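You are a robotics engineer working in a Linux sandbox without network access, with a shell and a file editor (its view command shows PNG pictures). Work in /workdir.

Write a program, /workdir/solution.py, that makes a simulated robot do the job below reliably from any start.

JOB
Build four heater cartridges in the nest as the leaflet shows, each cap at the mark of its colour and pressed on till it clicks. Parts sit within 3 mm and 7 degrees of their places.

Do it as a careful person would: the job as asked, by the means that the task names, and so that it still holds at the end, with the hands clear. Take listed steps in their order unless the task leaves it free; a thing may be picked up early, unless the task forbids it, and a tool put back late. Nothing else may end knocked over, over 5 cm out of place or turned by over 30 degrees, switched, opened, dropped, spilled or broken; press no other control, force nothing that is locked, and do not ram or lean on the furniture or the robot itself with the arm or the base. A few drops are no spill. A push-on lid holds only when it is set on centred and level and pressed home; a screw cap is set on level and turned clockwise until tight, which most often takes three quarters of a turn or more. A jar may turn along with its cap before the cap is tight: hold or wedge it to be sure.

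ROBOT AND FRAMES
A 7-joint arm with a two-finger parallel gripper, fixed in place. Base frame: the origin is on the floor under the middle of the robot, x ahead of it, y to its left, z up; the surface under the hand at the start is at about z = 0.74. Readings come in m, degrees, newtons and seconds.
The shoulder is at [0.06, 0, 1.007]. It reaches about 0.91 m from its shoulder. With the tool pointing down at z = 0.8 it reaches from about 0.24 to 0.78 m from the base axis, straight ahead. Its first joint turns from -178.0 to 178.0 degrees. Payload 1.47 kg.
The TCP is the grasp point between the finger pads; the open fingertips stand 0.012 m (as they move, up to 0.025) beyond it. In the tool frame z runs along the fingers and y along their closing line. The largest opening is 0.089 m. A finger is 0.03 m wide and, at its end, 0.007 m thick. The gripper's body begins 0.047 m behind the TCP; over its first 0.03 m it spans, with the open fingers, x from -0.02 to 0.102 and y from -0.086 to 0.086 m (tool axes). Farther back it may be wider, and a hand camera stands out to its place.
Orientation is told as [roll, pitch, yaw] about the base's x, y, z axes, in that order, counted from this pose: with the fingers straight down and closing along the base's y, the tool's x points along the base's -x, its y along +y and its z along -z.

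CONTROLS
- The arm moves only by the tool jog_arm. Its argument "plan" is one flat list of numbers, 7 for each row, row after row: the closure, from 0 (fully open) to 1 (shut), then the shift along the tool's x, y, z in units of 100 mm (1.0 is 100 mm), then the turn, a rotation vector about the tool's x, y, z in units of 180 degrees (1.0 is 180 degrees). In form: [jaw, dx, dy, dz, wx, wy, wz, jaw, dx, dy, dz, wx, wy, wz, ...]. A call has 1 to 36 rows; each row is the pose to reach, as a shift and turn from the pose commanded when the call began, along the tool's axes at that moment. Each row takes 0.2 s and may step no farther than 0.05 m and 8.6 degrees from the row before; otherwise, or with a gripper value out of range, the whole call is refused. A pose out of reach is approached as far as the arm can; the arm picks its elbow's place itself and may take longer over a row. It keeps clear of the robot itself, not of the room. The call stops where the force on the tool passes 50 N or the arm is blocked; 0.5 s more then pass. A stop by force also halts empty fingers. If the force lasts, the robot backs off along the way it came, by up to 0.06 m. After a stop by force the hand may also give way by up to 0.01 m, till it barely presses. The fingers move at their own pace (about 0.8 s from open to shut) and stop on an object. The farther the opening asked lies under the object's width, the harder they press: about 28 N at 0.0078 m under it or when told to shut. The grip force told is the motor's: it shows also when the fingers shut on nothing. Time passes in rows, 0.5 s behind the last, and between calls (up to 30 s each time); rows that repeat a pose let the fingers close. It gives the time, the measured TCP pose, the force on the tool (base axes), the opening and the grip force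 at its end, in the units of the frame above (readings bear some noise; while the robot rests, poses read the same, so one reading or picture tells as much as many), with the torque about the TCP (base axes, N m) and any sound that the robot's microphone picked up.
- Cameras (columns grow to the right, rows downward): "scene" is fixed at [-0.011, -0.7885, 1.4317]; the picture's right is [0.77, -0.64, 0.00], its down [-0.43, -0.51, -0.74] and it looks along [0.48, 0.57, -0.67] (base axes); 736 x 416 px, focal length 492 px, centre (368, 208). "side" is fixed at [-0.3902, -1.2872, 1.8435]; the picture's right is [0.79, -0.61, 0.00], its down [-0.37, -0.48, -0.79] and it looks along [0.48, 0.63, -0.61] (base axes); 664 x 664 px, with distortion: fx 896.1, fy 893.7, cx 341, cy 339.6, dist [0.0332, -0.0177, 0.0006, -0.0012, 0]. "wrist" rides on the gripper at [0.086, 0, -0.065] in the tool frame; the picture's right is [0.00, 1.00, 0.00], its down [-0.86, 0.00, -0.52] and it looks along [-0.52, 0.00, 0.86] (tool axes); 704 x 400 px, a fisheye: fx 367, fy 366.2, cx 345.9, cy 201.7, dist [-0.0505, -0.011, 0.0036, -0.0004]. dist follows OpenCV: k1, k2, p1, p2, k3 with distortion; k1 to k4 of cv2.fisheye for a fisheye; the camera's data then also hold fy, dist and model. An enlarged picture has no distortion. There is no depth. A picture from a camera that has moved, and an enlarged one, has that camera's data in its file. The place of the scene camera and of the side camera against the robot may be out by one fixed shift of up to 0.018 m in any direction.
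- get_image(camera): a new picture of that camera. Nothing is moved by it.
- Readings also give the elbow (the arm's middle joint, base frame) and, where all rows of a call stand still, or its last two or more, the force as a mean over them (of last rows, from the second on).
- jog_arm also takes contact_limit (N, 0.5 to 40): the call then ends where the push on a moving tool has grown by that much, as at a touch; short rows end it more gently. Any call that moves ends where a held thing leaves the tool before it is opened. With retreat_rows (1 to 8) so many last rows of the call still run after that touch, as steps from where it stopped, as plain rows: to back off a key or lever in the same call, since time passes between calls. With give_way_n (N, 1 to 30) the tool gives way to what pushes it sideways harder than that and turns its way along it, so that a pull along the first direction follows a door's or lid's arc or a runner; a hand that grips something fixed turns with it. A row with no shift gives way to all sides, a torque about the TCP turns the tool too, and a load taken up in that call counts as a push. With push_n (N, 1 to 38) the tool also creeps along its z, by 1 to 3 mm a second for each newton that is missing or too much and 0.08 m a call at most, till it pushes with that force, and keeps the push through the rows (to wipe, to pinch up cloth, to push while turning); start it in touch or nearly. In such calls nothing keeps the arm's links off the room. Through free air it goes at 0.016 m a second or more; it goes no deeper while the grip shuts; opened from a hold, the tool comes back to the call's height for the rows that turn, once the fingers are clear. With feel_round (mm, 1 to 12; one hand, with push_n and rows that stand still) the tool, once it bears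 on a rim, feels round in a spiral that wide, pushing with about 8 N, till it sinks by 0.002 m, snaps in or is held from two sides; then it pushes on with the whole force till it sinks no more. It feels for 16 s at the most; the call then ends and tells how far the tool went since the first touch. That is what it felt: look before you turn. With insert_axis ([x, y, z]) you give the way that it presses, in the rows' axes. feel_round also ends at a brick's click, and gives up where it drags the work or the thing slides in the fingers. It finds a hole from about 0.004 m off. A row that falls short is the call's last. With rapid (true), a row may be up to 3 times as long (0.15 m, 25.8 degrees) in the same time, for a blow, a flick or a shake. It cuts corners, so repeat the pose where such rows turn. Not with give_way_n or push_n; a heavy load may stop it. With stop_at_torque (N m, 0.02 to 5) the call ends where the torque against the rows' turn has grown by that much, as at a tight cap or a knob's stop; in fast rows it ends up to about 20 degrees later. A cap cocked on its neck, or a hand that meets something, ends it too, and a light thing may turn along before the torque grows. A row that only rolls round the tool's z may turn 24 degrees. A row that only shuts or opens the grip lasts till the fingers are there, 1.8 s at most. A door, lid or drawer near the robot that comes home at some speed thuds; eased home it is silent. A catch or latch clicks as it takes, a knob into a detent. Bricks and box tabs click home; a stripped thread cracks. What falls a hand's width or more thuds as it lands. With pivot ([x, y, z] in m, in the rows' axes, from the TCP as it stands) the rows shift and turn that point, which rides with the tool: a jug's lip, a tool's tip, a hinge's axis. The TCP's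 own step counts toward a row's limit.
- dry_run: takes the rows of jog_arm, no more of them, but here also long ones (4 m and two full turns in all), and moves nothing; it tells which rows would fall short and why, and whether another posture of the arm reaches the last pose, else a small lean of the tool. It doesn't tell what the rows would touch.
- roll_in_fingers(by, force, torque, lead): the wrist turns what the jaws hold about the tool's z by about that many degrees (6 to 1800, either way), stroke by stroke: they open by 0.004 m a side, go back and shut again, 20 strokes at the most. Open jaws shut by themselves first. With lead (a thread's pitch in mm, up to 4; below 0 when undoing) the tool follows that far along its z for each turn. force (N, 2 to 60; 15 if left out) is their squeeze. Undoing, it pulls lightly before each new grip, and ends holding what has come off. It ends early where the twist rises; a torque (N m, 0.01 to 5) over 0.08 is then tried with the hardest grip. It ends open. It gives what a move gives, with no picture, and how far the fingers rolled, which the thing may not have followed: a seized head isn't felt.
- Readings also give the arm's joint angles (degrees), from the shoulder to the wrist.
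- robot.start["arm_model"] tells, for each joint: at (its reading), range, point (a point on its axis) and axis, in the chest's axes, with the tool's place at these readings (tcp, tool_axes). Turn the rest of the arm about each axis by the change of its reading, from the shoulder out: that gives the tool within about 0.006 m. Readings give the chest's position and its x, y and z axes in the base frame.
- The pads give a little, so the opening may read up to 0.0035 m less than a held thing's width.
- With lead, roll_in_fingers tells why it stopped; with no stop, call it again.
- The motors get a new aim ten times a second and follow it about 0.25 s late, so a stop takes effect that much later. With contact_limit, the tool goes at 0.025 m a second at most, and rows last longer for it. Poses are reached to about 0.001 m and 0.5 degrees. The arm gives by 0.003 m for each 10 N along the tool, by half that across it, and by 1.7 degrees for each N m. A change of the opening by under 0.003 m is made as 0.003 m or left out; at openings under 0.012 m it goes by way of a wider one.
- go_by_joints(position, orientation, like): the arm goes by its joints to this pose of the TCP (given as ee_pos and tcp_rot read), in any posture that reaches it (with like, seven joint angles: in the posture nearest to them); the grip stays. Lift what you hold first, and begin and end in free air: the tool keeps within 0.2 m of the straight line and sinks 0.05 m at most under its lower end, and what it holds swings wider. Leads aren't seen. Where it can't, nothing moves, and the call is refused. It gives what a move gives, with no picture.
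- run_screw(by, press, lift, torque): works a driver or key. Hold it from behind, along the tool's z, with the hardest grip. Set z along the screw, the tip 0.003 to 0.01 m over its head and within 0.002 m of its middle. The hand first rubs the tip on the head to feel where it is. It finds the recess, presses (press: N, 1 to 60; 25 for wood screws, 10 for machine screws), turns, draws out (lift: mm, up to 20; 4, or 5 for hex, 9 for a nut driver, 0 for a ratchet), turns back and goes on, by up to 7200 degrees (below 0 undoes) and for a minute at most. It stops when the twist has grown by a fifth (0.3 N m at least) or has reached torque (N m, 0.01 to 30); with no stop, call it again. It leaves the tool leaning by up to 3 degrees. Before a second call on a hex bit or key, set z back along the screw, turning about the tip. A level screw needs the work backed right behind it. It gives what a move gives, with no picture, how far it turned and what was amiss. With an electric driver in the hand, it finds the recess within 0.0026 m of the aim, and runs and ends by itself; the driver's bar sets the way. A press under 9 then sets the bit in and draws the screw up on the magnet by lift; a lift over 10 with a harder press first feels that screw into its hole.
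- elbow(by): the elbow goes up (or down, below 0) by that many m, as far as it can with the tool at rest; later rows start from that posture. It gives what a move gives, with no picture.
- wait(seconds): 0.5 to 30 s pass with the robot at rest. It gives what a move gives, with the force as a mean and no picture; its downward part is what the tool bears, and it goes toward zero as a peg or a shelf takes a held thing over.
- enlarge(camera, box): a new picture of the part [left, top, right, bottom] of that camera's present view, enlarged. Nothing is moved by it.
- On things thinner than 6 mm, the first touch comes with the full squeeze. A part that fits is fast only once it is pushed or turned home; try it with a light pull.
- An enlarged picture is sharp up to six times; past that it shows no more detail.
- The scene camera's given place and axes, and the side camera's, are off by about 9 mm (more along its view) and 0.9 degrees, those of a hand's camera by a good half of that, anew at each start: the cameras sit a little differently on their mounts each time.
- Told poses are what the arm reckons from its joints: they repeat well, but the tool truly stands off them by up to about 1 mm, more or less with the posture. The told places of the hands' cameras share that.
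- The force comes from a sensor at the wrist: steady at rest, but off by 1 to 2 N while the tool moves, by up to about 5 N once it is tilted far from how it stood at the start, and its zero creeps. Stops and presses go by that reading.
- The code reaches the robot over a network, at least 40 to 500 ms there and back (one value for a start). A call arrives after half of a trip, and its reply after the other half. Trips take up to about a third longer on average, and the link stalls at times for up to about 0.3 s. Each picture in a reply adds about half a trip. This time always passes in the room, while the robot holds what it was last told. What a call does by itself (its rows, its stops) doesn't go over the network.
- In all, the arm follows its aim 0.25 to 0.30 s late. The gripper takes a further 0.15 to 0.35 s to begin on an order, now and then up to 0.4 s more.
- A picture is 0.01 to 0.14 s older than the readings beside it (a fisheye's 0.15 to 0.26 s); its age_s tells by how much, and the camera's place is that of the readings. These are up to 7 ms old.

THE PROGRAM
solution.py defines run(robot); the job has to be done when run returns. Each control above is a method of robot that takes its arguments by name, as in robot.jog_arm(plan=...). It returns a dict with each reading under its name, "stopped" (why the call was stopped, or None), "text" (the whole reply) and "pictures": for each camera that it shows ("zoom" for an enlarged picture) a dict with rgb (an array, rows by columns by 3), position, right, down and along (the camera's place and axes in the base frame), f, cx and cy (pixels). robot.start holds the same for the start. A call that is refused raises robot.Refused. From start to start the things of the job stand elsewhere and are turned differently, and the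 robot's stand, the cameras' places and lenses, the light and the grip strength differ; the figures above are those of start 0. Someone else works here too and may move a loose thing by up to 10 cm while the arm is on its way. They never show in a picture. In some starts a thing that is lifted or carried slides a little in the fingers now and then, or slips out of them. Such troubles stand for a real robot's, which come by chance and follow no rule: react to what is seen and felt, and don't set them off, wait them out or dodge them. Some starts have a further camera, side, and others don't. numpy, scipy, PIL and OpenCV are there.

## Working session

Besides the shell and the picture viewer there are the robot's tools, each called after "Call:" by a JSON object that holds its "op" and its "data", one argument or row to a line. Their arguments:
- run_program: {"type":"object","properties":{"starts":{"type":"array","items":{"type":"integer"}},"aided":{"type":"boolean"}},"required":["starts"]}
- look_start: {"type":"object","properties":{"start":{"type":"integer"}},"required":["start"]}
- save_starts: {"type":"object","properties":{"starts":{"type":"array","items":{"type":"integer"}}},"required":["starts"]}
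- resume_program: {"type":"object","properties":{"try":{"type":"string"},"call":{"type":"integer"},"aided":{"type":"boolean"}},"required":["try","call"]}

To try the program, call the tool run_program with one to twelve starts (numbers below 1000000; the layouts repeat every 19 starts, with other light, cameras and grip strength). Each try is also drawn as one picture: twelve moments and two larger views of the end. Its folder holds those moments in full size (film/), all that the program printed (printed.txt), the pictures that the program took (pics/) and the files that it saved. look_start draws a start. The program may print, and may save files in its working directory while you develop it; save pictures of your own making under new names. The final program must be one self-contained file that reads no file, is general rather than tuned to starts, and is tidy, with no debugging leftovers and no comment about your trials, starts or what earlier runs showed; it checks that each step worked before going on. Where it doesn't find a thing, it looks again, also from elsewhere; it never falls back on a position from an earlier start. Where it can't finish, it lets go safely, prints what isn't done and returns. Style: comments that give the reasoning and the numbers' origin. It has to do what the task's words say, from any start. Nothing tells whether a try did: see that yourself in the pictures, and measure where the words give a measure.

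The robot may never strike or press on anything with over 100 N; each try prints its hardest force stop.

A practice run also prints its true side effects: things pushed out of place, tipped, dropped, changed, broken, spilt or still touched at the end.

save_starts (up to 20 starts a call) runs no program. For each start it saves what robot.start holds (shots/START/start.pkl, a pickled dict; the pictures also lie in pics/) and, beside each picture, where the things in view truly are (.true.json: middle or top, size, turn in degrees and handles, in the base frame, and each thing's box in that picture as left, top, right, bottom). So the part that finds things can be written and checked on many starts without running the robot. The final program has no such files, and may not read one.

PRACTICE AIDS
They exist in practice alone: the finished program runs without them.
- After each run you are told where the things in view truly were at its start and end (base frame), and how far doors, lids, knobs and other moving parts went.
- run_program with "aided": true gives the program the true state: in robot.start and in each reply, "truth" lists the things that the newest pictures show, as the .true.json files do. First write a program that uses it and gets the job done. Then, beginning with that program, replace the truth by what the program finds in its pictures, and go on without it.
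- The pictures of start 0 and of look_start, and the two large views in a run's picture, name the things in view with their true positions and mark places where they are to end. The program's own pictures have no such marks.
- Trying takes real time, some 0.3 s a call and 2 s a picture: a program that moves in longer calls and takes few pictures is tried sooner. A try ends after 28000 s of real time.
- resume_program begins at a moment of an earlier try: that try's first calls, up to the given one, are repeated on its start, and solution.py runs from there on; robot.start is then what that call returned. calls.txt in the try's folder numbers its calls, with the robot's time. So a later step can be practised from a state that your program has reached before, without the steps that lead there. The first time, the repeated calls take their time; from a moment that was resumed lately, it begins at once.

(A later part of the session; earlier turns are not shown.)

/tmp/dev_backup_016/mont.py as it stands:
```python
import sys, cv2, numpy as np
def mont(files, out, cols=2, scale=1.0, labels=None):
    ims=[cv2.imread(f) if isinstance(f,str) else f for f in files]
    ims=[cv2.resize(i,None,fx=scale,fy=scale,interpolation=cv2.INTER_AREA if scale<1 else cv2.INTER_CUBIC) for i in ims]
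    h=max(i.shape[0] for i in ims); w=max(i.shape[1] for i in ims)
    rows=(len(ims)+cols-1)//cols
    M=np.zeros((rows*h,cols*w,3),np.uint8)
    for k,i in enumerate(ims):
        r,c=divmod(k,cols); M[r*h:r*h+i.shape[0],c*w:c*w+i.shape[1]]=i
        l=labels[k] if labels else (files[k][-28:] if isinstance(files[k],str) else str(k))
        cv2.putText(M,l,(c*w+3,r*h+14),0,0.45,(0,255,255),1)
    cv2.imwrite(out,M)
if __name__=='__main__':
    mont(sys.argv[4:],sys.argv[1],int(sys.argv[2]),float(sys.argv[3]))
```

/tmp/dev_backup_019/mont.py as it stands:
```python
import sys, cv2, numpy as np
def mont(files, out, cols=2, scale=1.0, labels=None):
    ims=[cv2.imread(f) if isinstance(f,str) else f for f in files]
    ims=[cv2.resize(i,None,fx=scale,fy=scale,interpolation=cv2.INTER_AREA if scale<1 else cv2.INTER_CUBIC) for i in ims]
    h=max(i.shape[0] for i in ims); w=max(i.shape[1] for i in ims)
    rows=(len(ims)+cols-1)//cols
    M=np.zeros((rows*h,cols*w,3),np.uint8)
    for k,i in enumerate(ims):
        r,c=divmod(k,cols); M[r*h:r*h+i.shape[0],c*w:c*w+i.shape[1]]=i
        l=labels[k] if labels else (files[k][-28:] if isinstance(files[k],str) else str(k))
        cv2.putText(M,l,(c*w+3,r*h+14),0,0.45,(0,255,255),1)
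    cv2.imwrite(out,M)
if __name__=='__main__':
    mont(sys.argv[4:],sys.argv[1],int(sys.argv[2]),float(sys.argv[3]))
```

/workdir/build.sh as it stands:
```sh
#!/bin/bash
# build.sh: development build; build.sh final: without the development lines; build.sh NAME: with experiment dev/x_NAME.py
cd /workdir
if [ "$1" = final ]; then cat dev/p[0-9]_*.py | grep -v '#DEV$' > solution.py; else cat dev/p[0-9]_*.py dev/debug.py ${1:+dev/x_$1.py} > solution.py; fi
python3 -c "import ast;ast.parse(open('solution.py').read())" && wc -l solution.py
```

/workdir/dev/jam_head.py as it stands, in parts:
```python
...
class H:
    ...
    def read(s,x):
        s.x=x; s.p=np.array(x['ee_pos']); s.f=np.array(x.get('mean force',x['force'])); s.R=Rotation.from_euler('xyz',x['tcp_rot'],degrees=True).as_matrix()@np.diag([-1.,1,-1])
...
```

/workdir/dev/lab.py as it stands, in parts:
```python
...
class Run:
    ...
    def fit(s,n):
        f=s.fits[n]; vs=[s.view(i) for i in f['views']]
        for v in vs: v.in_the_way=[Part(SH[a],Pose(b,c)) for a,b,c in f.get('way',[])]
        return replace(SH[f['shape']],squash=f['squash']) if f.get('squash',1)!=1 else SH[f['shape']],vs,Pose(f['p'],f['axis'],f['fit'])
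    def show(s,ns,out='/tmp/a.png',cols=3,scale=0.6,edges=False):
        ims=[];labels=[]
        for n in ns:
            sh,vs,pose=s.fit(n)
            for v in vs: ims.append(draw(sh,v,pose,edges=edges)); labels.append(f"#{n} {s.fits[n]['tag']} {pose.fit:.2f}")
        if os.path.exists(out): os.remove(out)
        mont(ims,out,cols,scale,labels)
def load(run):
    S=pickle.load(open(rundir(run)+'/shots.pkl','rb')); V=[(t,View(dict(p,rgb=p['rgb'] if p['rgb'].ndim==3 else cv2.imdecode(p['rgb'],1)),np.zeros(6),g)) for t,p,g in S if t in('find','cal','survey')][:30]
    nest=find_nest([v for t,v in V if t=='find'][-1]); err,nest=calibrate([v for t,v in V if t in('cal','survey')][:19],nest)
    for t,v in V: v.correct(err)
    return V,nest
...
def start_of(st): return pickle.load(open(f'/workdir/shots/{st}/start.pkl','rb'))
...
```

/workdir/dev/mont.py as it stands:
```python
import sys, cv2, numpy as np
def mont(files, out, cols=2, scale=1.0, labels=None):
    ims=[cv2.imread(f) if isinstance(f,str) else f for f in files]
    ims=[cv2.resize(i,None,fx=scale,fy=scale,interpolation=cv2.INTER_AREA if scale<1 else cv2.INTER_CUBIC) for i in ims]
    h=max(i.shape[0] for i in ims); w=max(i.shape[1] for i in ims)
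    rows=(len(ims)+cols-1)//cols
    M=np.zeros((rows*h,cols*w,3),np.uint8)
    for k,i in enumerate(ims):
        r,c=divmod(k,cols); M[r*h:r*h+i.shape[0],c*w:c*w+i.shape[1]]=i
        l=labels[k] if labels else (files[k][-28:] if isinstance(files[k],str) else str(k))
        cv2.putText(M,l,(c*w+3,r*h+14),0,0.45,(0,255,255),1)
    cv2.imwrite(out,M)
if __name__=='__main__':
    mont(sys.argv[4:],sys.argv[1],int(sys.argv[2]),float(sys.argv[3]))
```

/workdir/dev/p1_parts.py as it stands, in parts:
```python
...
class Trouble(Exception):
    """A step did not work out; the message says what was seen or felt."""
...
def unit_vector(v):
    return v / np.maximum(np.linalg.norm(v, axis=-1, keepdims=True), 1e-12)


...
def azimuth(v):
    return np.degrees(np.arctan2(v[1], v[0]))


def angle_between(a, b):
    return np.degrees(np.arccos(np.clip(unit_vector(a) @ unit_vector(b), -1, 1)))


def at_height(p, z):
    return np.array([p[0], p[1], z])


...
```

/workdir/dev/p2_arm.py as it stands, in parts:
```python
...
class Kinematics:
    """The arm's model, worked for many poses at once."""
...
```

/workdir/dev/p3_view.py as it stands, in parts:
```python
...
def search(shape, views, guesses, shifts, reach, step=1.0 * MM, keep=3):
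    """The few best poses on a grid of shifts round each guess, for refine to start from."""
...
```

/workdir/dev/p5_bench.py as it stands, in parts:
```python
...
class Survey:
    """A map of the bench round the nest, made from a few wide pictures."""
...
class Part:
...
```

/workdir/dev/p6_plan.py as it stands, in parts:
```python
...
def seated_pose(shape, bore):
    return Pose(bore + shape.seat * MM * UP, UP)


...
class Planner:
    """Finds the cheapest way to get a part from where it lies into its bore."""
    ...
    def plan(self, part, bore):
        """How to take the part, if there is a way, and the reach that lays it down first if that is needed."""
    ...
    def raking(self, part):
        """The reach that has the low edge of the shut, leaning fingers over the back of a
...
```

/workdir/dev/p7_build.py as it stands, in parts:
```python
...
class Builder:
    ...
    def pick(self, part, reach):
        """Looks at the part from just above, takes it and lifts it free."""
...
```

```bash
cd /workdir && timeout 570 python3 dev/plan_eval.py 019_start10 019_start14 2>&1 | tail -5; grep -n "" runs/030_start14/log.txt | sed -n '/#10[5-9]/,$p' | cut -c1-190 | head -50
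```

```text
10 old 20 un t80 0.7+2.6 1s | un t100 0.9+L1.1 1s | un t180 0.9+L0.9 1s | un t60 5.0+1.3 1s
10 new 20 un t80 0.7+2.6 1s | un t100 0.9+L1.1 1s | un t180 0.9+L0.9 1s | un t60 5.0+1.3 1s
14 old 20 un t-100 0.2+L1.8 1s | un t-0 2.6+L0.9 1s | un t100 0.8+L0.9 1s | un t-30 2.4+0.1 1s
14 new 20 un t-100 0.2+L1.8 1s | un t-0 2.6+L0.9 1s | un t100 0.8+L0.9 1s | un t-30 2.4+0.1 1s
208:  #105 t1518 target shell fit 0.77 p [0.4184 0.3488 0.8078] off-vertical 0.0 
209:    lowered: short -0.4 aim-bore [-0.3 -0.2] err [ 0. -1.] f [ 0.3 -0.1 -0.1] False
210:  #106 t1524 held unit fit 0.58 p [0.4192 0.3475 0.8272] off-vertical 0.4 hand [-7.6 -0.2 17.2] 
211:  #107 t1532 seated unit fit 0.87 p [0.4184 0.3483 0.8062] off-vertical 0.0 off [-0.3 -0.7 -0.1]
212:unit red: at [0.7845 0.1684 0.7527] [0.98 0.08 0.2 ] fit 0.52 tilt 90 [ 0.  0. 18.] cost 1.4 
213:    detour [0.4  0.33 0.89] [0.78 0.17 0.81]
214:  #108 t1546 pick unit fit 0.83 p [0.785  0.1684 0.7527] off-vertical 78.6 
215:    grip 24.5 27.1 f [ 0.97 -0.28 -0.77]
216:DROPPED unit 0.78 [0.389 0.383 0.939]
217:red unit: the unit is not in the fingers; looking again
218:  #109 t1566 seated unit fit 0.55 p [0.3816 0.3933 0.8137] off-vertical 0.0 off [3.9 3.4 7.4]
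219:  #110 t1566 seated unit fit 0.54 p [0.3814 0.3933 0.8141] off-vertical 0.0 off [3.7 3.4 7.7]
220:  #111 t1628 inspect unit fit 0.57 p [0.5218 0.4074 0.7529] off-vertical 77.7 
221:stock shell: wick: unit:0.57 contact:0.66,0.64,0.63,0.61 cap:0.77,0.76,0.74,0.73 26s nest [0.4392 0.3285 0.7698] err [ 8.5 -0.2 -1.3 -0.8 -6.5 -0. ] mount [ 86.3  -0.  -64.7]
222:unit red: at [0.5218 0.4074 0.7529] [-0.67  0.71  0.21] fit 0.57 tilt -0 [ 0.  0. 32.] cost 3.0 lay 0.9
223:  #112 t1637 pick unit fit 0.60 p [0.522  0.407  0.7529] off-vertical 77.7 
224:red unit: the fingers met something short of the unit; looking again
225:  #113 t1647 seated unit fit 0.53 p [0.3817 0.3932 0.8139] off-vertical 0.0 off [4.  3.3 7.6]
226:  #114 t1647 seated unit fit 0.55 p [0.3815 0.393  0.8129] off-vertical 0.0 off [3.9 3.  6.5]
227:  #115 t1712 inspect unit fit 0.56 p [0.5219 0.4073 0.7529] off-vertical 77.7 
228:stock shell: wick: unit:0.56 contact:0.64,0.66,0.61,0.63 cap:0.77,0.76,0.74,0.73 26s nest [0.4392 0.3285 0.7698] err [ 8.5 -0.2 -1.3 -0.8 -6.5 -0. ] mount [ 86.3  -0.  -64.7]
229:unit red: at [0.5219 0.4073 0.7529] [-0.67  0.71  0.21] fit 0.56 tilt -0 [ 0.  0. 32.] cost 5.0 lay 0.9
230:  #116 t1721 pick unit fit 0.53 p [0.5222 0.4067 0.7529] off-vertical 77.7 
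231:red unit: the fingers met something short of the unit; looking again
232:  #117 t1731 seated unit fit 0.54 p [0.3814 0.3928 0.812 ] off-vertical 0.0 off [3.7 2.8 5.7]
233:  #118 t1731 seated unit fit 0.53 p [0.3818 0.3933 0.814 ] off-vertical 0.0 off [4.1 3.3 7.6]
234:  #119 t1793 inspect unit fit 0.57 p [0.5221 0.4071 0.753 ] off-vertical 77.5 
235:stock shell: wick: unit:0.57 contact:0.64,0.66,0.61,0.63 cap:0.77,0.76,0.74,0.73 23s nest [0.4392 0.3285 0.7698] err [ 8.5 -0.2 -1.3 -0.8 -6.5 -0. ] mount [ 86.3  -0.  -64.7]
236:unit red: at [0.5221 0.4071 0.753 ] [-0.67  0.71  0.22] fit 0.57 tilt -0 [ 0.  0. 32.] cost 7.0 lay 0.9
237:  #120 t1802 pick unit fit 0.54 p [0.5222 0.4069 0.753 ] off-vertical 77.6 
238:red unit: the fingers met something short of the unit; looking again
239:  #121 t1813 seated unit fit 0.53 p [0.3813 0.3934 0.8132] off-vertical 0.0 off [3.7 3.4 6.9]
240:  #122 t1813 seated unit fit 0.53 p [0.3811 0.3931 0.812 ] off-vertical 0.0 off [3.4 3.1 5.6]
241:  #123 t1873 inspect unit fit 0.56 p [0.5218 0.4075 0.7529] off-vertical 77.7 
242:stock shell: wick: unit:0.56 contact:0.63,0.66,0.64,0.61 cap:0.77,0.76,0.74,0.73 25s nest [0.4392 0.3285 0.7698] err [ 8.5 -0.2 -1.3 -0.8 -6.5 -0. ] mount [ 86.3  -0.  -64.7]
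243:rake unit at [0.5218 0.4075 0.7529] [-0.67  0.71  0.21] way [-0.5  -0.87  0.  ] cost 11.5 lean 45 facing 60 depth 34
244:    edge 32.0 f [ 0.4  0.2 -0.2]
245:    edge 30.4 f [0.4 0.6 0.4]
246:    edge 30.6 f [1.9 2.6 2.4]
247:    edge 30.9 f [5.  6.7 2. ]
248:    edge 32.3 f [6.2 8.7 2.4]
249:    edge 34.1 f [ 9.1 12.7  3.9]
250:    edge 35.7 f [11.  15.2  6. ]
251:    edge 36.8 f [13.6 19.4  5.7]
252:    edge 38.1 f [15.  21.9  6.6]
253:    edge 39.8 f [16.6 24.6  7.1]
254:    edge 41.3 f [18.6 28.   8.1]
255:  #124 t1912 inspect unit fit 0.56 p [0.5218 0.4073 0.753 ] off-vertical 77.6 
256:unit red: at [0.5218 0.4073 0.753 ] [-0.67  0.71  0.21] fit 0.56 tilt -0 [ 0.  0. 32.] cost 11.0 lay 0.9
257:  #125 t1921 pick unit fit 0.53 p [0.522  0.4068 0.753 ] off-vertical 77.6 
```

```bash
cd /workdir && cat dev/debug.py dev/x_drops.py; cat sumlog.sh
```

```text
# ---- development only ----
import pickle, time, os, traceback
np.set_printoptions(suppress=True, linewidth=200, legacy='1.25')
_RD = []; _SH = []; _N = [0]; _T = [0]
def trace(tag, shape, views, pose, extra=''):
    _N[0] += 1
    v = views[0]
    hand = f" hand {((pose.p - v.tool_p) @ v.tool_R / MM).round(1)}" if tag == 'held' else ''
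    print(f"  #{_N[0]} t{_T[0]:.0f} {tag} {shape.name} fit {pose.fit:.2f} p {pose.p.round(4)} off-vertical {angle_between(pose.axis, UP):.1f}{hand} {extra}")
    _SH.append(('fit', dict(n=_N[0], tag=tag, shape=shape.name, p=pose.p, axis=pose.axis, fit=pose.fit, views=[w.index for w in views], squash=shape.squash, way=[(q.shape.name, q.pose.p, q.pose.axis) for q in v.in_the_way]), None))
_view = Eyes.view
def _view2(self, picture):
    v = _view(self, picture); v.index = len(_SH)
    kind = 'zoom' if picture.get('model') != 'fisheye' else _KIND[0]
    _SH.append((kind, dict(picture, rgb=cv2.imencode('.png', picture['rgb'])[1], err=self.mount_error, mount=self.mount), self.arm.gap)); return v
Eyes.view = _view2
_KIND = ['find']
_fn = find_nest
def find_nest(view):
    n = _fn(view)
    if n: _KIND[0] = 'cal'
    return n
_lob = Builder.look_over_bench
def _lob2(self, *a):
    _KIND[0] = 'survey'; return _lob(self, *a)
Builder.look_over_bench = _lob2
_ts = Builder.take_stock
def _ts2(self, *a):
    t = time.time(); _ts(self, *a)
    print('stock', ' '.join(sh.name + ':' + ','.join(f'{p.pose.fit:.2f}' for p in self.loose if p.shape is sh) for sh in STEPS), f'{time.time() - t:.0f}s nest {self.nest.middle.round(4)} err {(self.eyes.mount_error * 1e3).round(1)} mount {(self.eyes.mount * 1e3).round(1)}')
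Builder.take_stock = _ts2
_read = Arm.read
def _read2(self, reply):
    _T[0] = reply['t']; _RD.append([reply['t'], *reply['ee_pos'], *reply['tcp_rot'], *reply['joint angles'], *reply['force'], reply['finger_gap'], reply['grasp_force']])
    if reply.get('heard'): print('    heard', reply['heard'], reply['t'])
    if reply['stopped'] and 'as much as was asked' not in reply['stopped']: print('    STOP', reply['t'], reply['stopped'][:200])
    return _read(self, reply)
Arm.read = _read2
_TRUTH = {}
class _Spy:
    def __init__(s, r): s._r = r
    def __getattr__(s, n):
        f = getattr(s._r, n)
        if n in ('get_image', 'enlarge'):
            def h(**k):
                r = f(**k)
                if r.get('truth'): _SH.append(('truth', r['truth'], None))
                return r
            return h
        if n != 'go_by_joints': return f
        def g(**k):
            try: return f(**k)
            except s._r.Refused as e:
                print('    go_by_joints no:', str(e)[:200], np.round(k['position'], 3), np.round(k['orientation']), np.round(k['like'])); raise
        return g
_run = run
def run(robot):
    import io, contextlib, sys
    log = open('log.txt', 'w', buffering=1); t = time.time(); err = None
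    try:
        with contextlib.redirect_stdout(log): _run(_Spy(robot))
    except Exception:
        err = traceback.format_exc(); log.write(err)
    finally:
        log.close(); np.savetxt('reads.txt', np.array(_RD), fmt='%.4g'); pickle.dump(_SH, open('shots.pkl', 'wb'))
    L = [l.rstrip()[:110] for l in open('log.txt') if 'looking again' in l or 'Not done' in l or 'All four' in l or 'refused' in l or 'given up' in l or 'Stopped' in l]
    import resource
    print(len(L), '\n'.join(L[-2:]), f'[{time.time() - t:.0f}s cpu {time.process_time():.0f}s {resource.getrusage(0).ru_maxrss >> 10} MB]')
    if err: print(err[-700:])

# experiment: let parts fall on their way to the nest
_rng = np.random.default_rng()
def _drop(self, colour, share):
    arm = self.arm; shape = self.held.shape; bore = self.nest.bores[colour]
    z = Room(self.survey, self.known()).ceiling + 0.02 + shape.below + _rng.uniform(0, 0.03) + (arm.p[2] - self.pose_in_hand().p[2])
    a = at_height(arm.p, z); b = at_height(bore, z)
    if share > 0.1: arm.move(a)
    else: a = arm.p; b = a + 0.03 * UP
    end = a + share * (b - a)
    poses = arm.line(end, arm.R, (arm.p, arm.R)); step = (end - a) / len(poses) * (share < 0.9)
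    rows = arm.rows(poses); arm.opening = self.hold.width + 4 * MM
    rows = np.array(rows + arm.rows([(end + step * min(i, 2), arm.R) for i in (1, 2, 3)])).reshape(-1, 7)
    rows[-5:, 0] = rows[-1, 0]
    arm.read(arm.robot.jog_arm(plan=rows.ravel().tolist()))
    print('DROPPED', shape.name, round(share, 2), arm.p.round(3))
    arm.set_opening(max(self.hold.width - shape.squeeze * MM, 0))
_insert = Builder.insert
_DONE = set()
def _insert2(self, colour):
    key = (self.held.shape.name, colour)
    if key not in _DONE and _rng.uniform() < 0.35:
        _DONE.add(key)
        _drop(self, colour, min(_rng.uniform(0.1, 1.1), 1)); self.expect_held()
    return _insert(self, colour)
Builder.insert = _insert2
#!/bin/bash
# brief of run logs: troubles with the lines before them
for d in "$@"; do for f in /workdir/runs/$d*/log.txt; do echo "== $(basename $(dirname $f))"; grep -n -B${B:-2} -E "looking again|Not done|given up|Stopped|STOP|thud|while putting|Traceback" $f | grep -v "^--" | cut -c1-${W:-165}; done; done
```

```bash
cd /workdir && cat > /tmp/t.py <<'EOF'
exec(open('dev/lab.py').read())
V,nest=load('030_start14'); S=Survey([v for t,v in V if t=='survey'][:11],nest); model=Kinematics(start_of(14))
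R=Run('030_start14'); sh,vs,pose=R.fit(111); part=Part(UNIT,pose)
built=[]
for c,b in nest.bores.items():
    for s in (SHELL,WICK)+((UNIT,) if c!='red' else ()): built.append(Part(s,seated_pose(s,b)))
fails=[]
for i in range(4):
    P=Planner(model,S,built,fails); pick,lay=P.plan(part,nest.bores['red'])
    if not pick: print('none'); break
    print(round(pick.cost,1),pick.hold.tilt,(pick.hold.p/MM).round(),pick.hold.width,'lean',round(angle_between(pick.R[:,2],-UP)),'facing',round(azimuth(pick.R[:,2])),'cam',round(azimuth(pick.R[:,0])),pick.p,lay and round(lay.cost,1)); fails.append(pick)
r,d=Planner(model,S,built,[]).raking(part); print(r.cost,r.onward,r.R is not None and (angle_between(r.R[:,2],-UP),azimuth(r.R[:,2])))
R.show([112,116],cols=2,scale=0.7)
EOF
python3 /tmp/t.py
```

```text
none
5.579861099238765 [-0.9397 -0.342   0.    ] (45.0, 29.999999999999996)
```

View /tmp/a.png

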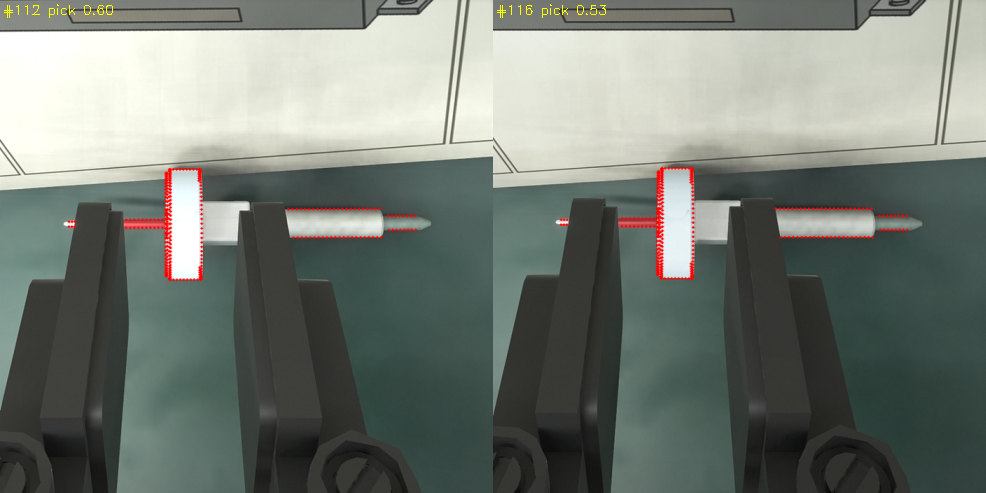

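```bash
cd /workdir
cat > dev/x_wick.py <<'EOF'

# experiment: wicks aimed off on their first go; ends after the wicks
_rng = np.random.default_rng()
_st = Builder.see_target
_DONE = set()
def _st2(self, colour, view):
    p = _st(self, colour, view)
    if self.held.shape is WICK and colour not in _DONE:
        _DONE.add(colour)
        facing = unit_vector(at_height(np.cross(self.arm.R[:, 1], UP), 0))
        off = np.array([_rng.choice([-1, -1, 1]) * _rng.uniform(0.7, 2.6), _rng.uniform(-1, 1)])
        print('    OFFSET', off.round(1))
        p = p + off * MM @ [facing, self.arm.R[:, 1]]
    return p
Builder.see_target = _st2
_bi = Builder.build_in
def _bi2(self, shape, colour):
    if shape is UNIT: raise Trouble('the experiment is over')
    return _bi(self, shape, colour)
Builder.build_in = _bi2
EOF
./build.sh wick
```

```text
2054 solution.py
```

Call:
{"op": "run_program", "data": {
  "starts": [2,6,11,17],
  "aided": true
}}

```text
start 2: the program ran to its end; ended at 600 s after 413 calls; force stops 0; side effects: none; picture: runs/035_start2/film.png
truly, at the start (base frame, m): large shell middle [0.517, 0.352, 0.775], turned -62.0 degrees; large wick middle [0.45, 0.315, 0.766], turned -62.0 degrees; large unit middle [0.316, -0.1, 0.75], turned 9.0 degrees; brass contact middle [0.37, -0.336, 0.75], turned -101.0 degrees; large shell middle [0.545, 0.306, 0.775], turned -62.0 degrees; large wick middle [0.472, 0.266, 0.766], turned -62.0 degrees; large unit middle [0.596, -0.097, 0.75], turned -145.0 degrees; brass contact middle [0.352, -0.387, 0.75], turned -101.0 degrees; large shell middle [0.565, 0.255, 0.775], turned -62.0 degrees; large wick middle [0.496, 0.218, 0.766], turned -62.0 degrees; large unit middle [0.599, -0.196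, 0.75], turned 60.0 degrees; brass contact middle [0.346, -0.441, 0.75], turned -101.0 degrees; large shell middle [0.596, 0.211, 0.775], turned -62.0 degrees; large wick middle [0.527, 0.173, 0.766], turned -62.0 degrees; large unit middle [0.661, -0.462, 0.75], turned -159.0 degrees; brass contact middle [0.337, -0.494, 0.75], turned -101.0 degrees
truly, at the end (base frame, m): large shell middle [0.493, -0.051, 0.777], turned -112.0 degrees; large wick middle [0.493, -0.05, 0.77], turned -118.0 degrees; large unit middle [0.316, -0.1, 0.75], turned 9.0 degrees; brass contact middle [0.37, -0.336, 0.75], turned -101.0 degrees; large shell middle [0.384, -0.042, 0.755], turned -152.0 degrees; large wick middle [0.493, 0.007, 0.768], turned -79.0 degrees; large unit middle [0.596, -0.097, 0.75], turned -145.0 degrees; brass contact middle [0.352, -0.387, 0.75], turned -101.0 degrees; large shell middle [0.493, -0.167, 0.777], turned -110.0 degrees; large wick middle [0.494, -0.109, 0.77], turned -109.0 degrees; large unit middle [0.599, -0.196, 0.75], turned 60.0 degrees; brass contact middle [0.346, -0.441, 0.75], turned -101.0 degrees; large shell middle [0.493, -0.109, 0.777], turned -92.0 degrees; large wick middle [0.493, -0.167, 0.77], turned -94.0 degrees; large unit middle [0.661, -0.462, 0.75], turned -159.0 degrees; brass contact middle [0.337, -0.494, 0.75], turned -101.0 degrees
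6 Not done: the green cartridge lacks its unit, contact, cap.
Not done: the blue cartridge lacks its unit, contact, cap. [526s cpu 87s 438 MB]

start 6: the program ran to its end; ended at 457 s after 290 calls; force stops 0; side effects: none; picture: runs/035_start6/film.png
truly, at the start (base frame, m): large shell middle [0.275, 0.628, 0.775], turned -59.0 degrees; large wick middle [0.209, 0.589, 0.766], turned -59.0 degrees; large unit middle [0.816, -0.077, 0.75], turned -131.0 degrees; brass contact middle [0.578, 0.089, 0.75], turned -41.0 degrees; large shell middle [0.305, 0.583, 0.775], turned -59.0 degrees; large wick middle [0.233, 0.541, 0.766], turned -59.0 degrees; large unit middle [0.51, 0.021, 0.75], turned 44.0 degrees; brass contact middle [0.614, 0.048, 0.75], turned -41.0 degrees; large shell middle [0.326, 0.533, 0.775], turned -59.0 degrees; large wick middle [0.258, 0.493, 0.766], turned -59.0 degrees; large unit middle [0.625, -0.104, 0.75], turned -47.0 degrees; brass contact middle [0.658, 0.017, 0.75], turned -41.0 degrees; large shell middle [0.359, 0.49, 0.775], turned -59.0 degrees; large wick middle [0.291, 0.45, 0.766], turned -59.0 degrees; large unit middle [0.913, 0.119, 0.75], turned 57.0 degrees; brass contact middle [0.699, -0.018, 0.75], turned -41.0 degrees
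truly, at the end (base frame, m): large shell middle [0.45, 0.389, 0.777], turned -79.0 degrees; large wick middle [0.532, 0.306, 0.77], turned -105.0 degrees; large unit middle [0.816, -0.077, 0.75], turned -131.0 degrees; brass contact middle [0.578, 0.089, 0.75], turned -41.0 degrees; large shell middle [0.573, 0.266, 0.777], turned -98.0 degrees; large wick middle [0.45, 0.388, 0.77], turned -95.0 degrees; large unit middle [0.51, 0.021, 0.75], turned 44.0 degrees; brass contact middle [0.614, 0.048, 0.75], turned -41.0 degrees; large shell middle [0.532, 0.307, 0.777], turned -99.0 degrees; large wick middle [0.491, 0.348, 0.77], turned -100.0 degrees; large unit middle [0.625, -0.104, 0.75], turned -47.0 degrees; brass contact middle [0.658, 0.017, 0.75], turned -41.0 degrees; large shell middle [0.491, 0.348, 0.777], turned -81.0 degrees; large wick middle [0.573, 0.267, 0.77], turned -81.0 degrees; large unit middle [0.913, 0.119, 0.75], turned 57.0 degrees; brass contact middle [0.699, -0.018, 0.75], turned -41.0 degrees
5 Not done: the green cartridge lacks its unit, contact, cap.
Not done: the blue cartridge lacks its unit, contact, cap. [382s cpu 43s 368 MB]

start 11: the program ran to its end; ended at 365 s after 287 calls; force stops 0; side effects: none; picture: runs/035_start11/film.png
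truly, at the start (base frame, m): large shell middle [0.553, 0.293, 0.775], turned -85.0 degrees; large wick middle [0.476, 0.286, 0.766], turned -85.0 degrees; large unit middle [0.576, -0.06, 0.75], turned 85.0 degrees; brass contact middle [0.359, -0.404, 0.75], turned -82.0 degrees; large shell middle [0.561, 0.24, 0.775], turned -85.0 degrees; large wick middle [0.478, 0.232, 0.766], turned -85.0 degrees; large unit middle [0.601, -0.148, 0.75], turned 146.0 degrees; brass contact middle [0.359, -0.459, 0.75], turned -82.0 degrees; large shell middle [0.559, 0.185, 0.775], turned -85.0 degrees; large wick middle [0.481, 0.178, 0.766], turned -85.0 degrees; large unit middle [0.664, -0.553, 0.75], turned 101.0 degrees; brass contact middle [0.371, -0.512, 0.75], turned -82.0 degrees; large shell middle [0.57, 0.132, 0.775], turned -85.0 degrees; large wick middle [0.492, 0.125, 0.766], turned -85.0 degrees; large unit middle [0.647, -0.26, 0.75], turned 5.0 degrees; brass contact middle [0.379, -0.565, 0.75], turned -82.0 degrees
truly, at the end (base frame, m): large shell middle [0.493, -0.043, 0.777], turned -130.0 degrees; large wick middle [0.492, -0.101, 0.77], turned -121.0 degrees; large unit middle [0.576, -0.06, 0.75], turned 85.0 degrees; brass contact middle [0.359, -0.404, 0.75], turned -82.0 degrees; large shell middle [0.493, -0.101, 0.777], turned -125.0 degrees; large wick middle [0.494, -0.043, 0.77], turned -121.0 degrees; large unit middle [0.601, -0.148, 0.75], turned 146.0 degrees; brass contact middle [0.359, -0.459, 0.75], turned -82.0 degrees; large shell middle [0.493, -0.159, 0.777], turned -135.0 degrees; large wick middle [0.494, -0.218, 0.77], turned -127.0 degrees; large unit middle [0.664, -0.553, 0.75], turned 101.0 degrees; brass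 contact middle [0.371, -0.512, 0.75], turned -82.0 degrees; large shell middle [0.493, -0.217, 0.777], turned -125.0 degrees; large wick middle [0.493, -0.158, 0.77], turned -124.0 degrees; large unit middle [0.647, -0.26, 0.75], turned 5.0 degrees; brass contact middle [0.379, -0.565, 0.75], turned -82.0 degrees
5 Not done: the green cartridge lacks its unit, contact, cap.
Not done: the blue cartridge lacks its unit, contact, cap. [326s cpu 44s 378 MB]

start 17: the program ran to its end; ended at 467 s after 288 calls; force stops 0; side effects: none; picture: runs/035_start17/film.png
truly, at the start (base frame, m): large shell middle [0.216, 0.509, 0.775], turned -43.0 degrees; large wick middle [0.164, 0.453, 0.766], turned -43.0 degrees; large unit middle [0.408, 0.168, 0.75], turned 78.0 degrees; brass contact middle [0.611, 0.007, 0.75], turned -59.0 degrees; large shell middle [0.257, 0.474, 0.775], turned -43.0 degrees; large wick middle [0.2, 0.413, 0.766], turned -43.0 degrees; large unit middle [0.499, 0.149, 0.75], turned -178.0 degrees; brass contact middle [0.633, -0.043, 0.75], turned -59.0 degrees; large shell middle [0.292, 0.431, 0.775], turned -43.0 degrees; large wick middle [0.238, 0.374, 0.766], turned -43.0 degrees; large unit middle [0.597, 0.277, 0.75], turned 27.0 degrees; brass contact middle [0.665, -0.087, 0.75], turned -59.0 degrees; large shell middle [0.335, 0.399, 0.775], turned -43.0 degrees; large wick middle [0.281, 0.342, 0.766], turned -43.0 degrees; large unit middle [0.806, 0.218, 0.75], turned 178.0 degrees; brass contact middle [0.693, -0.133, 0.75], turned -59.0 degrees
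truly, at the end (base frame, m): large shell middle [0.449, 0.319, 0.777], turned -73.0 degrees; large wick middle [0.491, 0.277, 0.77], turned -110.0 degrees; large unit middle [0.408, 0.168, 0.75], turned 78.0 degrees; brass contact middle [0.611, 0.007, 0.75], turned -59.0 degrees; large shell middle [0.491, 0.278, 0.777], turned -89.0 degrees; large wick middle [0.45, 0.319, 0.77], turned -69.0 degrees; large unit middle [0.499, 0.149, 0.75], turned -178.0 degrees; brass contact middle [0.633, -0.043, 0.75], turned -59.0 degrees; large shell middle [0.573, 0.195, 0.777], turned -93.0 degrees; large wick middle [0.572, 0.195, 0.77], turned -85.0 degrees; large unit middle [0.597, 0.277, 0.75], turned 27.0 degrees; brass contact middle [0.665, -0.087, 0.75], turned -59.0 degrees; large shell middle [0.531, 0.236, 0.777], turned -73.0 degrees; large wick middle [0.532, 0.235, 0.77], turned -65.0 degrees; large unit middle [0.806, 0.218, 0.75], turned 178.0 degrees; brass contact middle [0.693, -0.133, 0.75], turned -59.0 degrees
5 Not done: the green cartridge lacks its unit, contact, cap.
Not done: the blue cartridge lacks its unit, contact, cap. [375s cpu 43s 369 MB]
```

```bash
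cd /workdir && for s in 2 6 11 17; do echo == $s; grep -E "OFFSET|lowered|wick foot|looking|thud|STOP" runs/035_start$s/log.txt | sed -n '/OFFSET/,$p' | cut -c1-130; done; sed -n '/^wick /,$p' runs/035_start2/log.txt | tail -45 | cut -c1-170
```

```text
== 2
    OFFSET [-2.  -0.5]
    lowered: short -0.2 aim-bore [ 1.4 -0.2] err [0.1 0.2] f [ 0.5 -0.2 -0.1] False
    OFFSET [-2.1  0.9]
    lowered: short -0.2 aim-bore [ 1.3 -1.3] err [-0.2  0.8] f [-2.1 -0.3  4.5] False
    OFFSET [2.5 0.2]
    lowered: short 26.1 aim-bore [-2.7  0.3] err [ 0.  -0.1] f [ 0.2  0.3 -0.3] False
    wick foot [-7.2  1.   1.8] False
    lowered: short -0.9 aim-bore [-0.2 -0.1] err [0.4 0. ] f [ 0.2  0.  -0.6] False
    OFFSET [-2.6  0.2]
    lowered: short 26.2 aim-bore [ 2.2 -0.5] err [0.6 0.2] f [-0.3  0.2 -0.2] False
    wick foot [ 3.5 -0.1  2. ] False
    lowered: short 20.3 aim-bore [0. 0.] err [2.7 0.5] f [0.4 0.7 2.3] False
    wick foot [21.5  1.4 21.5] False
    STOP 428.4 stopped in row 2: the held thing left the tool; the commanded pose is now the measured one
    STOP 433.5 stopped in row 2: the held thing left the tool; the commanded pose is now the measured one
    STOP 434.9 stopped in row 2: the held thing left the tool; the commanded pose is now the measured one
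red wick: the wick is not in the fingers; looking again
    lowered: short -0.3 aim-bore [0. 0.] err [-0.1 -0.4] f [ 0.1  0.3 -0.8] False
== 6
    OFFSET [ 0.8 -0.4]
    lowered: short -0.0 aim-bore [-1.3 -0.4] err [-0.5 -0.1] f [ 0.2  0.  -0.2] False
    OFFSET [-2.5 -0.2]
    lowered: short 0.1 aim-bore [1.7 1.3] err [-0.6 -0.2] f [0.1 0.2 0.1] False
    OFFSET [-1.2  0.7]
    lowered: short -0.9 aim-bore [ 0.9 -0.1] err [-0.6  0.1] f [ 0.2 -0.1  0. ] False
    OFFSET [ 2.6 -0.5]
    lowered: short 0.0 aim-bore [-2. -2.] err [0.  0.1] f [0.5 0.1 0. ] False
== 11
    OFFSET [-1.8 -0.3]
    lowered: short -1.1 aim-bore [ 1.5 -0.4] err [ 0.2 -0.1] f [-0.1 -0.1 -0.1] False
    OFFSET [2.1 0.6]
    lowered: short 26.2 aim-bore [-2.5  0.3] err [ 0.2 -0.1] f [ 0.1 -0.2 -0.1] False
    wick foot [-0.9 -0.6  0.2] False
    lowered: short -0.3 aim-bore [-0.1 -0.5] err [-0.4 -0.6] f [-0.4  0.2  0.5] False
    OFFSET [-2.2 -0.3]
    lowered: short 0.1 aim-bore [ 1.9 -0.7] err [-0.2  0. ] f [ 0.2 -0.1  0.1] False
    OFFSET [-1.2 -0.5]
    lowered: short -0.3 aim-bore [0.9 0. ] err [-0.3  0.8] f [ 0.3 -0.4  0.1] False
== 17
    OFFSET [0.8 0.3]
    lowered: short -1.0 aim-bore [-0.9 -1.2] err [0.  0.2] f [0.  0.  0.2] False
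    OFFSET [-2.6  1. ]
    lowered: short 22.4 aim-bore [2.4 0.2] err [ 0.1 -0.4] f [ 0.  -0.2  0.1] False
    wick foot [ 3.7  0.4 -5.4] True
    OFFSET [1.1 0.9]
    lowered: short 0.2 aim-bore [-0.8 -1.7] err [ 0.2 -0.5] f [-0.2 -0.2  0.3] False
    OFFSET [-0.9 -0. ]
    lowered: short 0.2 aim-bore [0.1 0.4] err [0.5 0.6] f [ 0.  -0.3  0.3] False
  #41 t365 held wick fit 0.80 p [ 0.4954 -0.0513  0.8299] off-vertical 2.3 hand [5.3 0.2 7.4] 
  #42 t372 seated wick fit 0.78 p [ 0.4945 -0.0504  0.7925] off-vertical 0.0 off [-0.1  0.7  0.8]
wick red: at [0.4729 0.2666 0.7877] [0. 0. 1.] fit 0.65 tilt -0 [ 0.  0. 10.] cost 0.0 
  #43 t384 pick wick fit 0.85 p [0.473  0.2664 0.7884] off-vertical 0.0 
    grip 19.6 4.4 f [0.21 0.33 0.53]
  #44 t398 held wick fit 0.81 p [0.4948 0.0045 0.8629] off-vertical 0.3 hand [-0.4  0.2 10.5] 
  #45 t398 target shell fit 0.84 p [0.4942 0.0066 0.8077] off-vertical 0.0 
    OFFSET [-2.6  0.2]
    lowered: short 26.2 aim-bore [ 2.2 -0.5] err [0.6 0.2] f [-0.3  0.2 -0.2] False
  #46 t402 held wick fit 0.79 p [0.496  0.0065 0.8537] off-vertical 2.7 hand [-1.5  0.3  7.4] 
    wick foot [ 3.5 -0.1  2. ] False
  #47 t408 held wick fit 0.68 p [0.4946 0.0069 0.8697] off-vertical 8.5 hand [-1.7  0.2  1. ] 
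  #48 t412 held wick fit 0.62 p [0.4918 0.0075 0.8675] off-vertical 4.2 hand [-5.1  0.2 -3.1] 
  #49 t415 held wick fit 0.68 p [0.4982 0.0064 0.8683] off-vertical 0.1 hand [-2.3  0.2 -8.4] 
  #50 t419 held wick fit 0.60 p [0.4946 0.0078 0.8674] off-vertical 0.4 hand [-3.7  0.2 -8.8] 
  #51 t419 target shell fit 0.07 p [0.4918 0.0089 0.8077] off-vertical 0.0 
    lowered: short 20.3 aim-bore [0. 0.] err [2.7 0.5] f [0.4 0.7 2.3] False
  #52 t424 held wick fit 0.66 p [0.5025 0.0082 0.8711] off-vertical 17.9 hand [ -3.5  -0.8 -13.6] 
    wick foot [21.5  1.4 21.5] False
    STOP 428.4 stopped in row 2: the held thing left the tool; the commanded pose is now the measured one
    STOP 433.5 stopped in row 2: the held thing left the tool; the commanded pose is now the measured one
    STOP 434.9 stopped in row 2: the held thing left the tool; the commanded pose is now the measured one
red wick: the wick is not in the fingers; looking again
  #53 t442 seated wick fit 0.42 p [0.4977 0.0071 0.7875] off-vertical 0.0 off [ 3.1  0.2 -4.3]
  #54 t442 seated wick fit 0.37 p [0.5004 0.0079 0.7933] off-vertical 0.0 off [5.8 1.  1.5]
  #55 t514 inspect wick fit 0.73 p [0.5702 0.0531 0.7522] off-vertical 89.8 
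stock shell: wick:0.73 unit:0.58,0.58,0.65,0.66 contact:0.60,0.62,0.65,0.64 cap:0.80,0.72,0.70,0.72 42s nest [ 0.4946 -0.0801  0.7697] err [ 1.2 -1.  -6.7 -2.6  2.9 -1.3]
wick red: at [0.5702 0.0531 0.7522] [0.34 0.94 0.  ] fit 0.73 tilt 70 [11.  0. 17.] cost 0.8 lay 1.9
  #56 t530 pick wick fit 0.89 p [0.5704 0.0537 0.7522] off-vertical 89.8 
    grip 19.3 5.0 f [ 0.01  0.1  -0.26]
    go_by_joints no: it found no way there; nothing moved [0.309 0.482 0.899] [  0.  70. 140.] [ 85.  48.  -0.  76. -53. 105. 135.]
  #57 t560 inspect wick fit 0.87 p [0.3257 0.4697 0.7837] off-vertical 0.0 
wick red: at [0.3257 0.4697 0.7837] [0. 0. 1.] fit 0.87 tilt -0 [ 0.  0. 10.] cost 0.0 
  #58 t573 pick wick fit 0.87 p [0.3258 0.4698 0.7847] off-vertical 0.0 
    grip 19.3 6.2 f [ 0.4   0.02 -0.46]
  #59 t586 held wick fit 0.79 p [0.494  0.0072 0.8635] off-vertical 0.5 hand [-0.4  0.2 10.6] 
  #60 t586 target shell fit 0.15 p [0.495  0.0072 0.8077] off-vertical 0.0 
    lowered: short -0.3 aim-bore [0. 0.] err [-0.1 -0.4] f [ 0.1  0.3 -0.8] False
  #61 t591 held wick fit 0.79 p [0.4944 0.0071 0.8239] off-vertical 0.2 hand [-0.3  0.3 10.4] 
  #62 t598 seated wick fit 0.92 p [0.4947 0.007  0.7911] off-vertical 0.0 off [ 0.2  0.1 -0.6]
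Stopped, as the experiment is over
Not done: the red cartridge lacks its unit, contact, cap.
Not done: the yellow cartridge lacks its unit, contact, cap.
Not done: the green cartridge lacks its unit, contact, cap.
Not done: the blue cartridge lacks its unit, contact, cap.
```

```bash
cd /workdir && cat > /tmp/t.py <<'EOF'
exec(open('dev/lab.py').read())
R=Run('035_start2'); R.show([44,46,47,48,50,52],cols=3,scale=0.6)
EOF
python3 /tmp/t.py; awk '$1>397 && $1<409' runs/035_start2/reads.txt | awk '{print $1,$2,$3,$4,"|",$15,$16,$17,"|",$18,$19}'
```

```text
397.8 0.4948 0.0048 0.8733 | 0.1 0.3 -0.5 | 0.0196 4.5
399.5 0.4963 0.0065 0.8698 | -0.1 0.2 -0.3 | 0.0196 4.6
401.1 0.4969 0.0067 0.8604 | -0.3 0.2 -0.2 | 0.0196 6.3
402.2 0.497 0.0067 0.8609 | -0.1 0 -0.5 | 0.0196 7.4
404 0.4965 0.0064 0.8689 | -0.2 0.1 -0.5 | 0.0196 6.7
405.6 0.4981 0.0071 0.8751 | 1.1 -0.2 4.6 | 0.0193 4.7
406.7 0.4962 0.0071 0.8718 | 1.9 0 6.2 | 0.0196 6.8
407.8 0.4955 0.0068 0.8704 | 1.4 -0.4 4.8 | 0.0196 6.8
```

View /tmp/a.png

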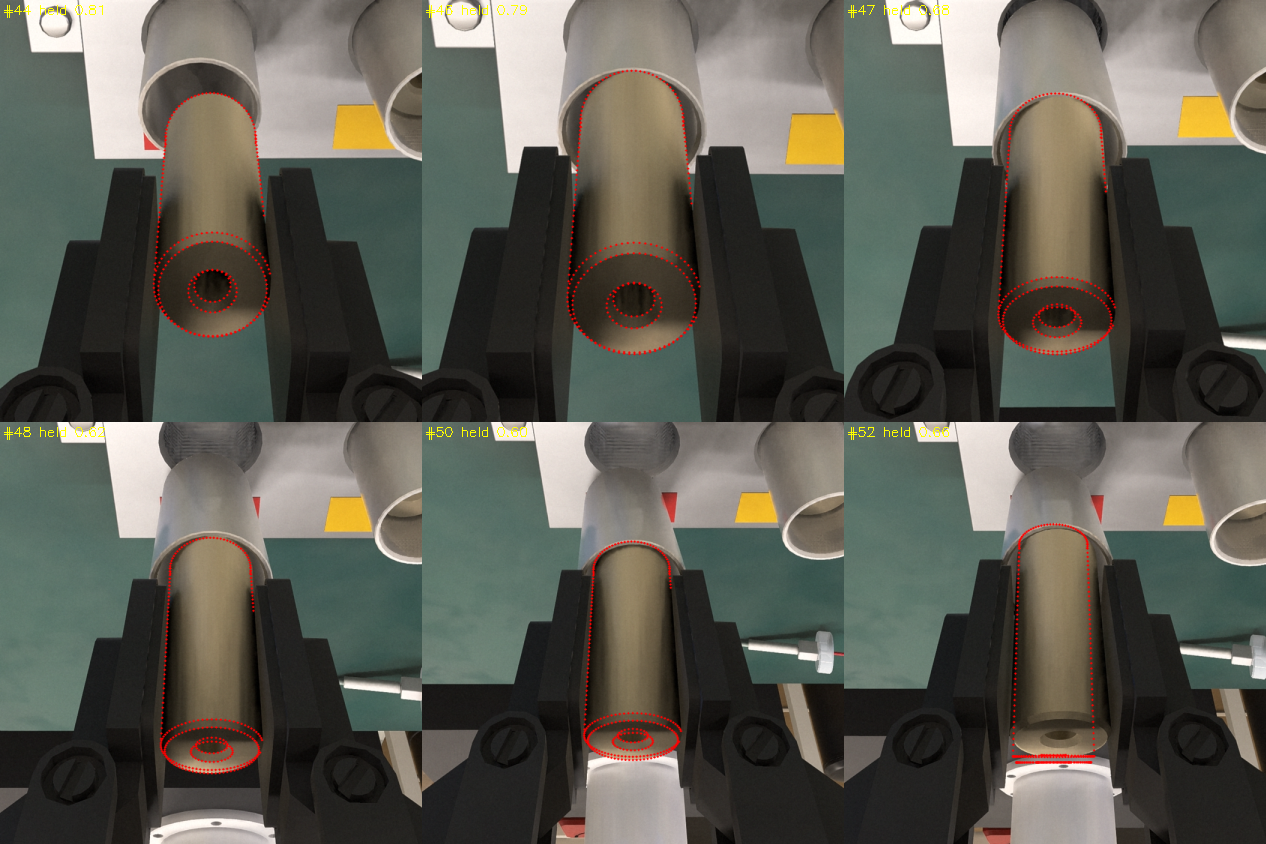

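```bash
cd /workdir
python3 - <<'EOF'
import re,glob,collections,numpy as np
D=collections.defaultdict(list)
for f in glob.glob('/workdir/runs/0[23]*/log.txt'):
    last=None
    for l in open(f):
        m=re.search(r'#(\d+) t\d+ (held|target) (\w+) fit ([\d.-]+)',l)
        if m and m[2]=='held': last=m[3]
        elif m: D[last,m[3]].append((float(m[4]),f.split('/')[3],m[1]))
for k,v in D.items():
    v.sort(); print(k,len(v),'median',v[len(v)//2][0],v[:7])
EOF
```

```text
('shell', 'bore') 118 median 0.88 [(0.75, '020_start48', '12'), (0.78, '025_start67', '15'), (0.79, '029_start61', '12'), (0.82, '030_start9', '7'), (0.83, '020_start52', '16'), (0.83, '029_start61', '7'), (0.84, '020_start52', '29')]
('wick', 'shell') 111 median 0.8 [(0.07, '035_start2', '51'), (0.15, '035_start2', '60'), (0.28, '030_start16', '80'), (0.29, '030_start16', '78'), (0.3, '030_start16', '76'), (0.31, '030_start16', '74'), (0.32, '020_start54', '42')]
('unit', 'shell') 82 median 0.79 [(0.0, '020_start50', '52'), (0.0, '025_start59', '61'), (0.0, '025_start60', '56'), (0.0, '029_start14', '106'), (0.0, '030_start14', '100'), (0.54, '020_start47', '83'), (0.55, '020_start47', '88')]
('contact', 'unit') 73 median 0.81 [(0.65, '025_start67', '74'), (0.65, '025_start67', '79'), (0.66, '020_start48', '105'), (0.66, '025_start67', '96'), (0.67, '020_start48', '87'), (0.68, '020_start52', '102'), (0.68, '020_start52', '97')]
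('cap', 'contact') 72 median 0.81 [(0.08, '020_start52', '109'), (0.16, '029_start61', '574'), (0.49, '029_start61', '572'), (0.73, '020_start48', '119'), (0.74, '020_start48', '113'), (0.75, '020_start48', '125'), (0.76, '025_start67', '119')]
```

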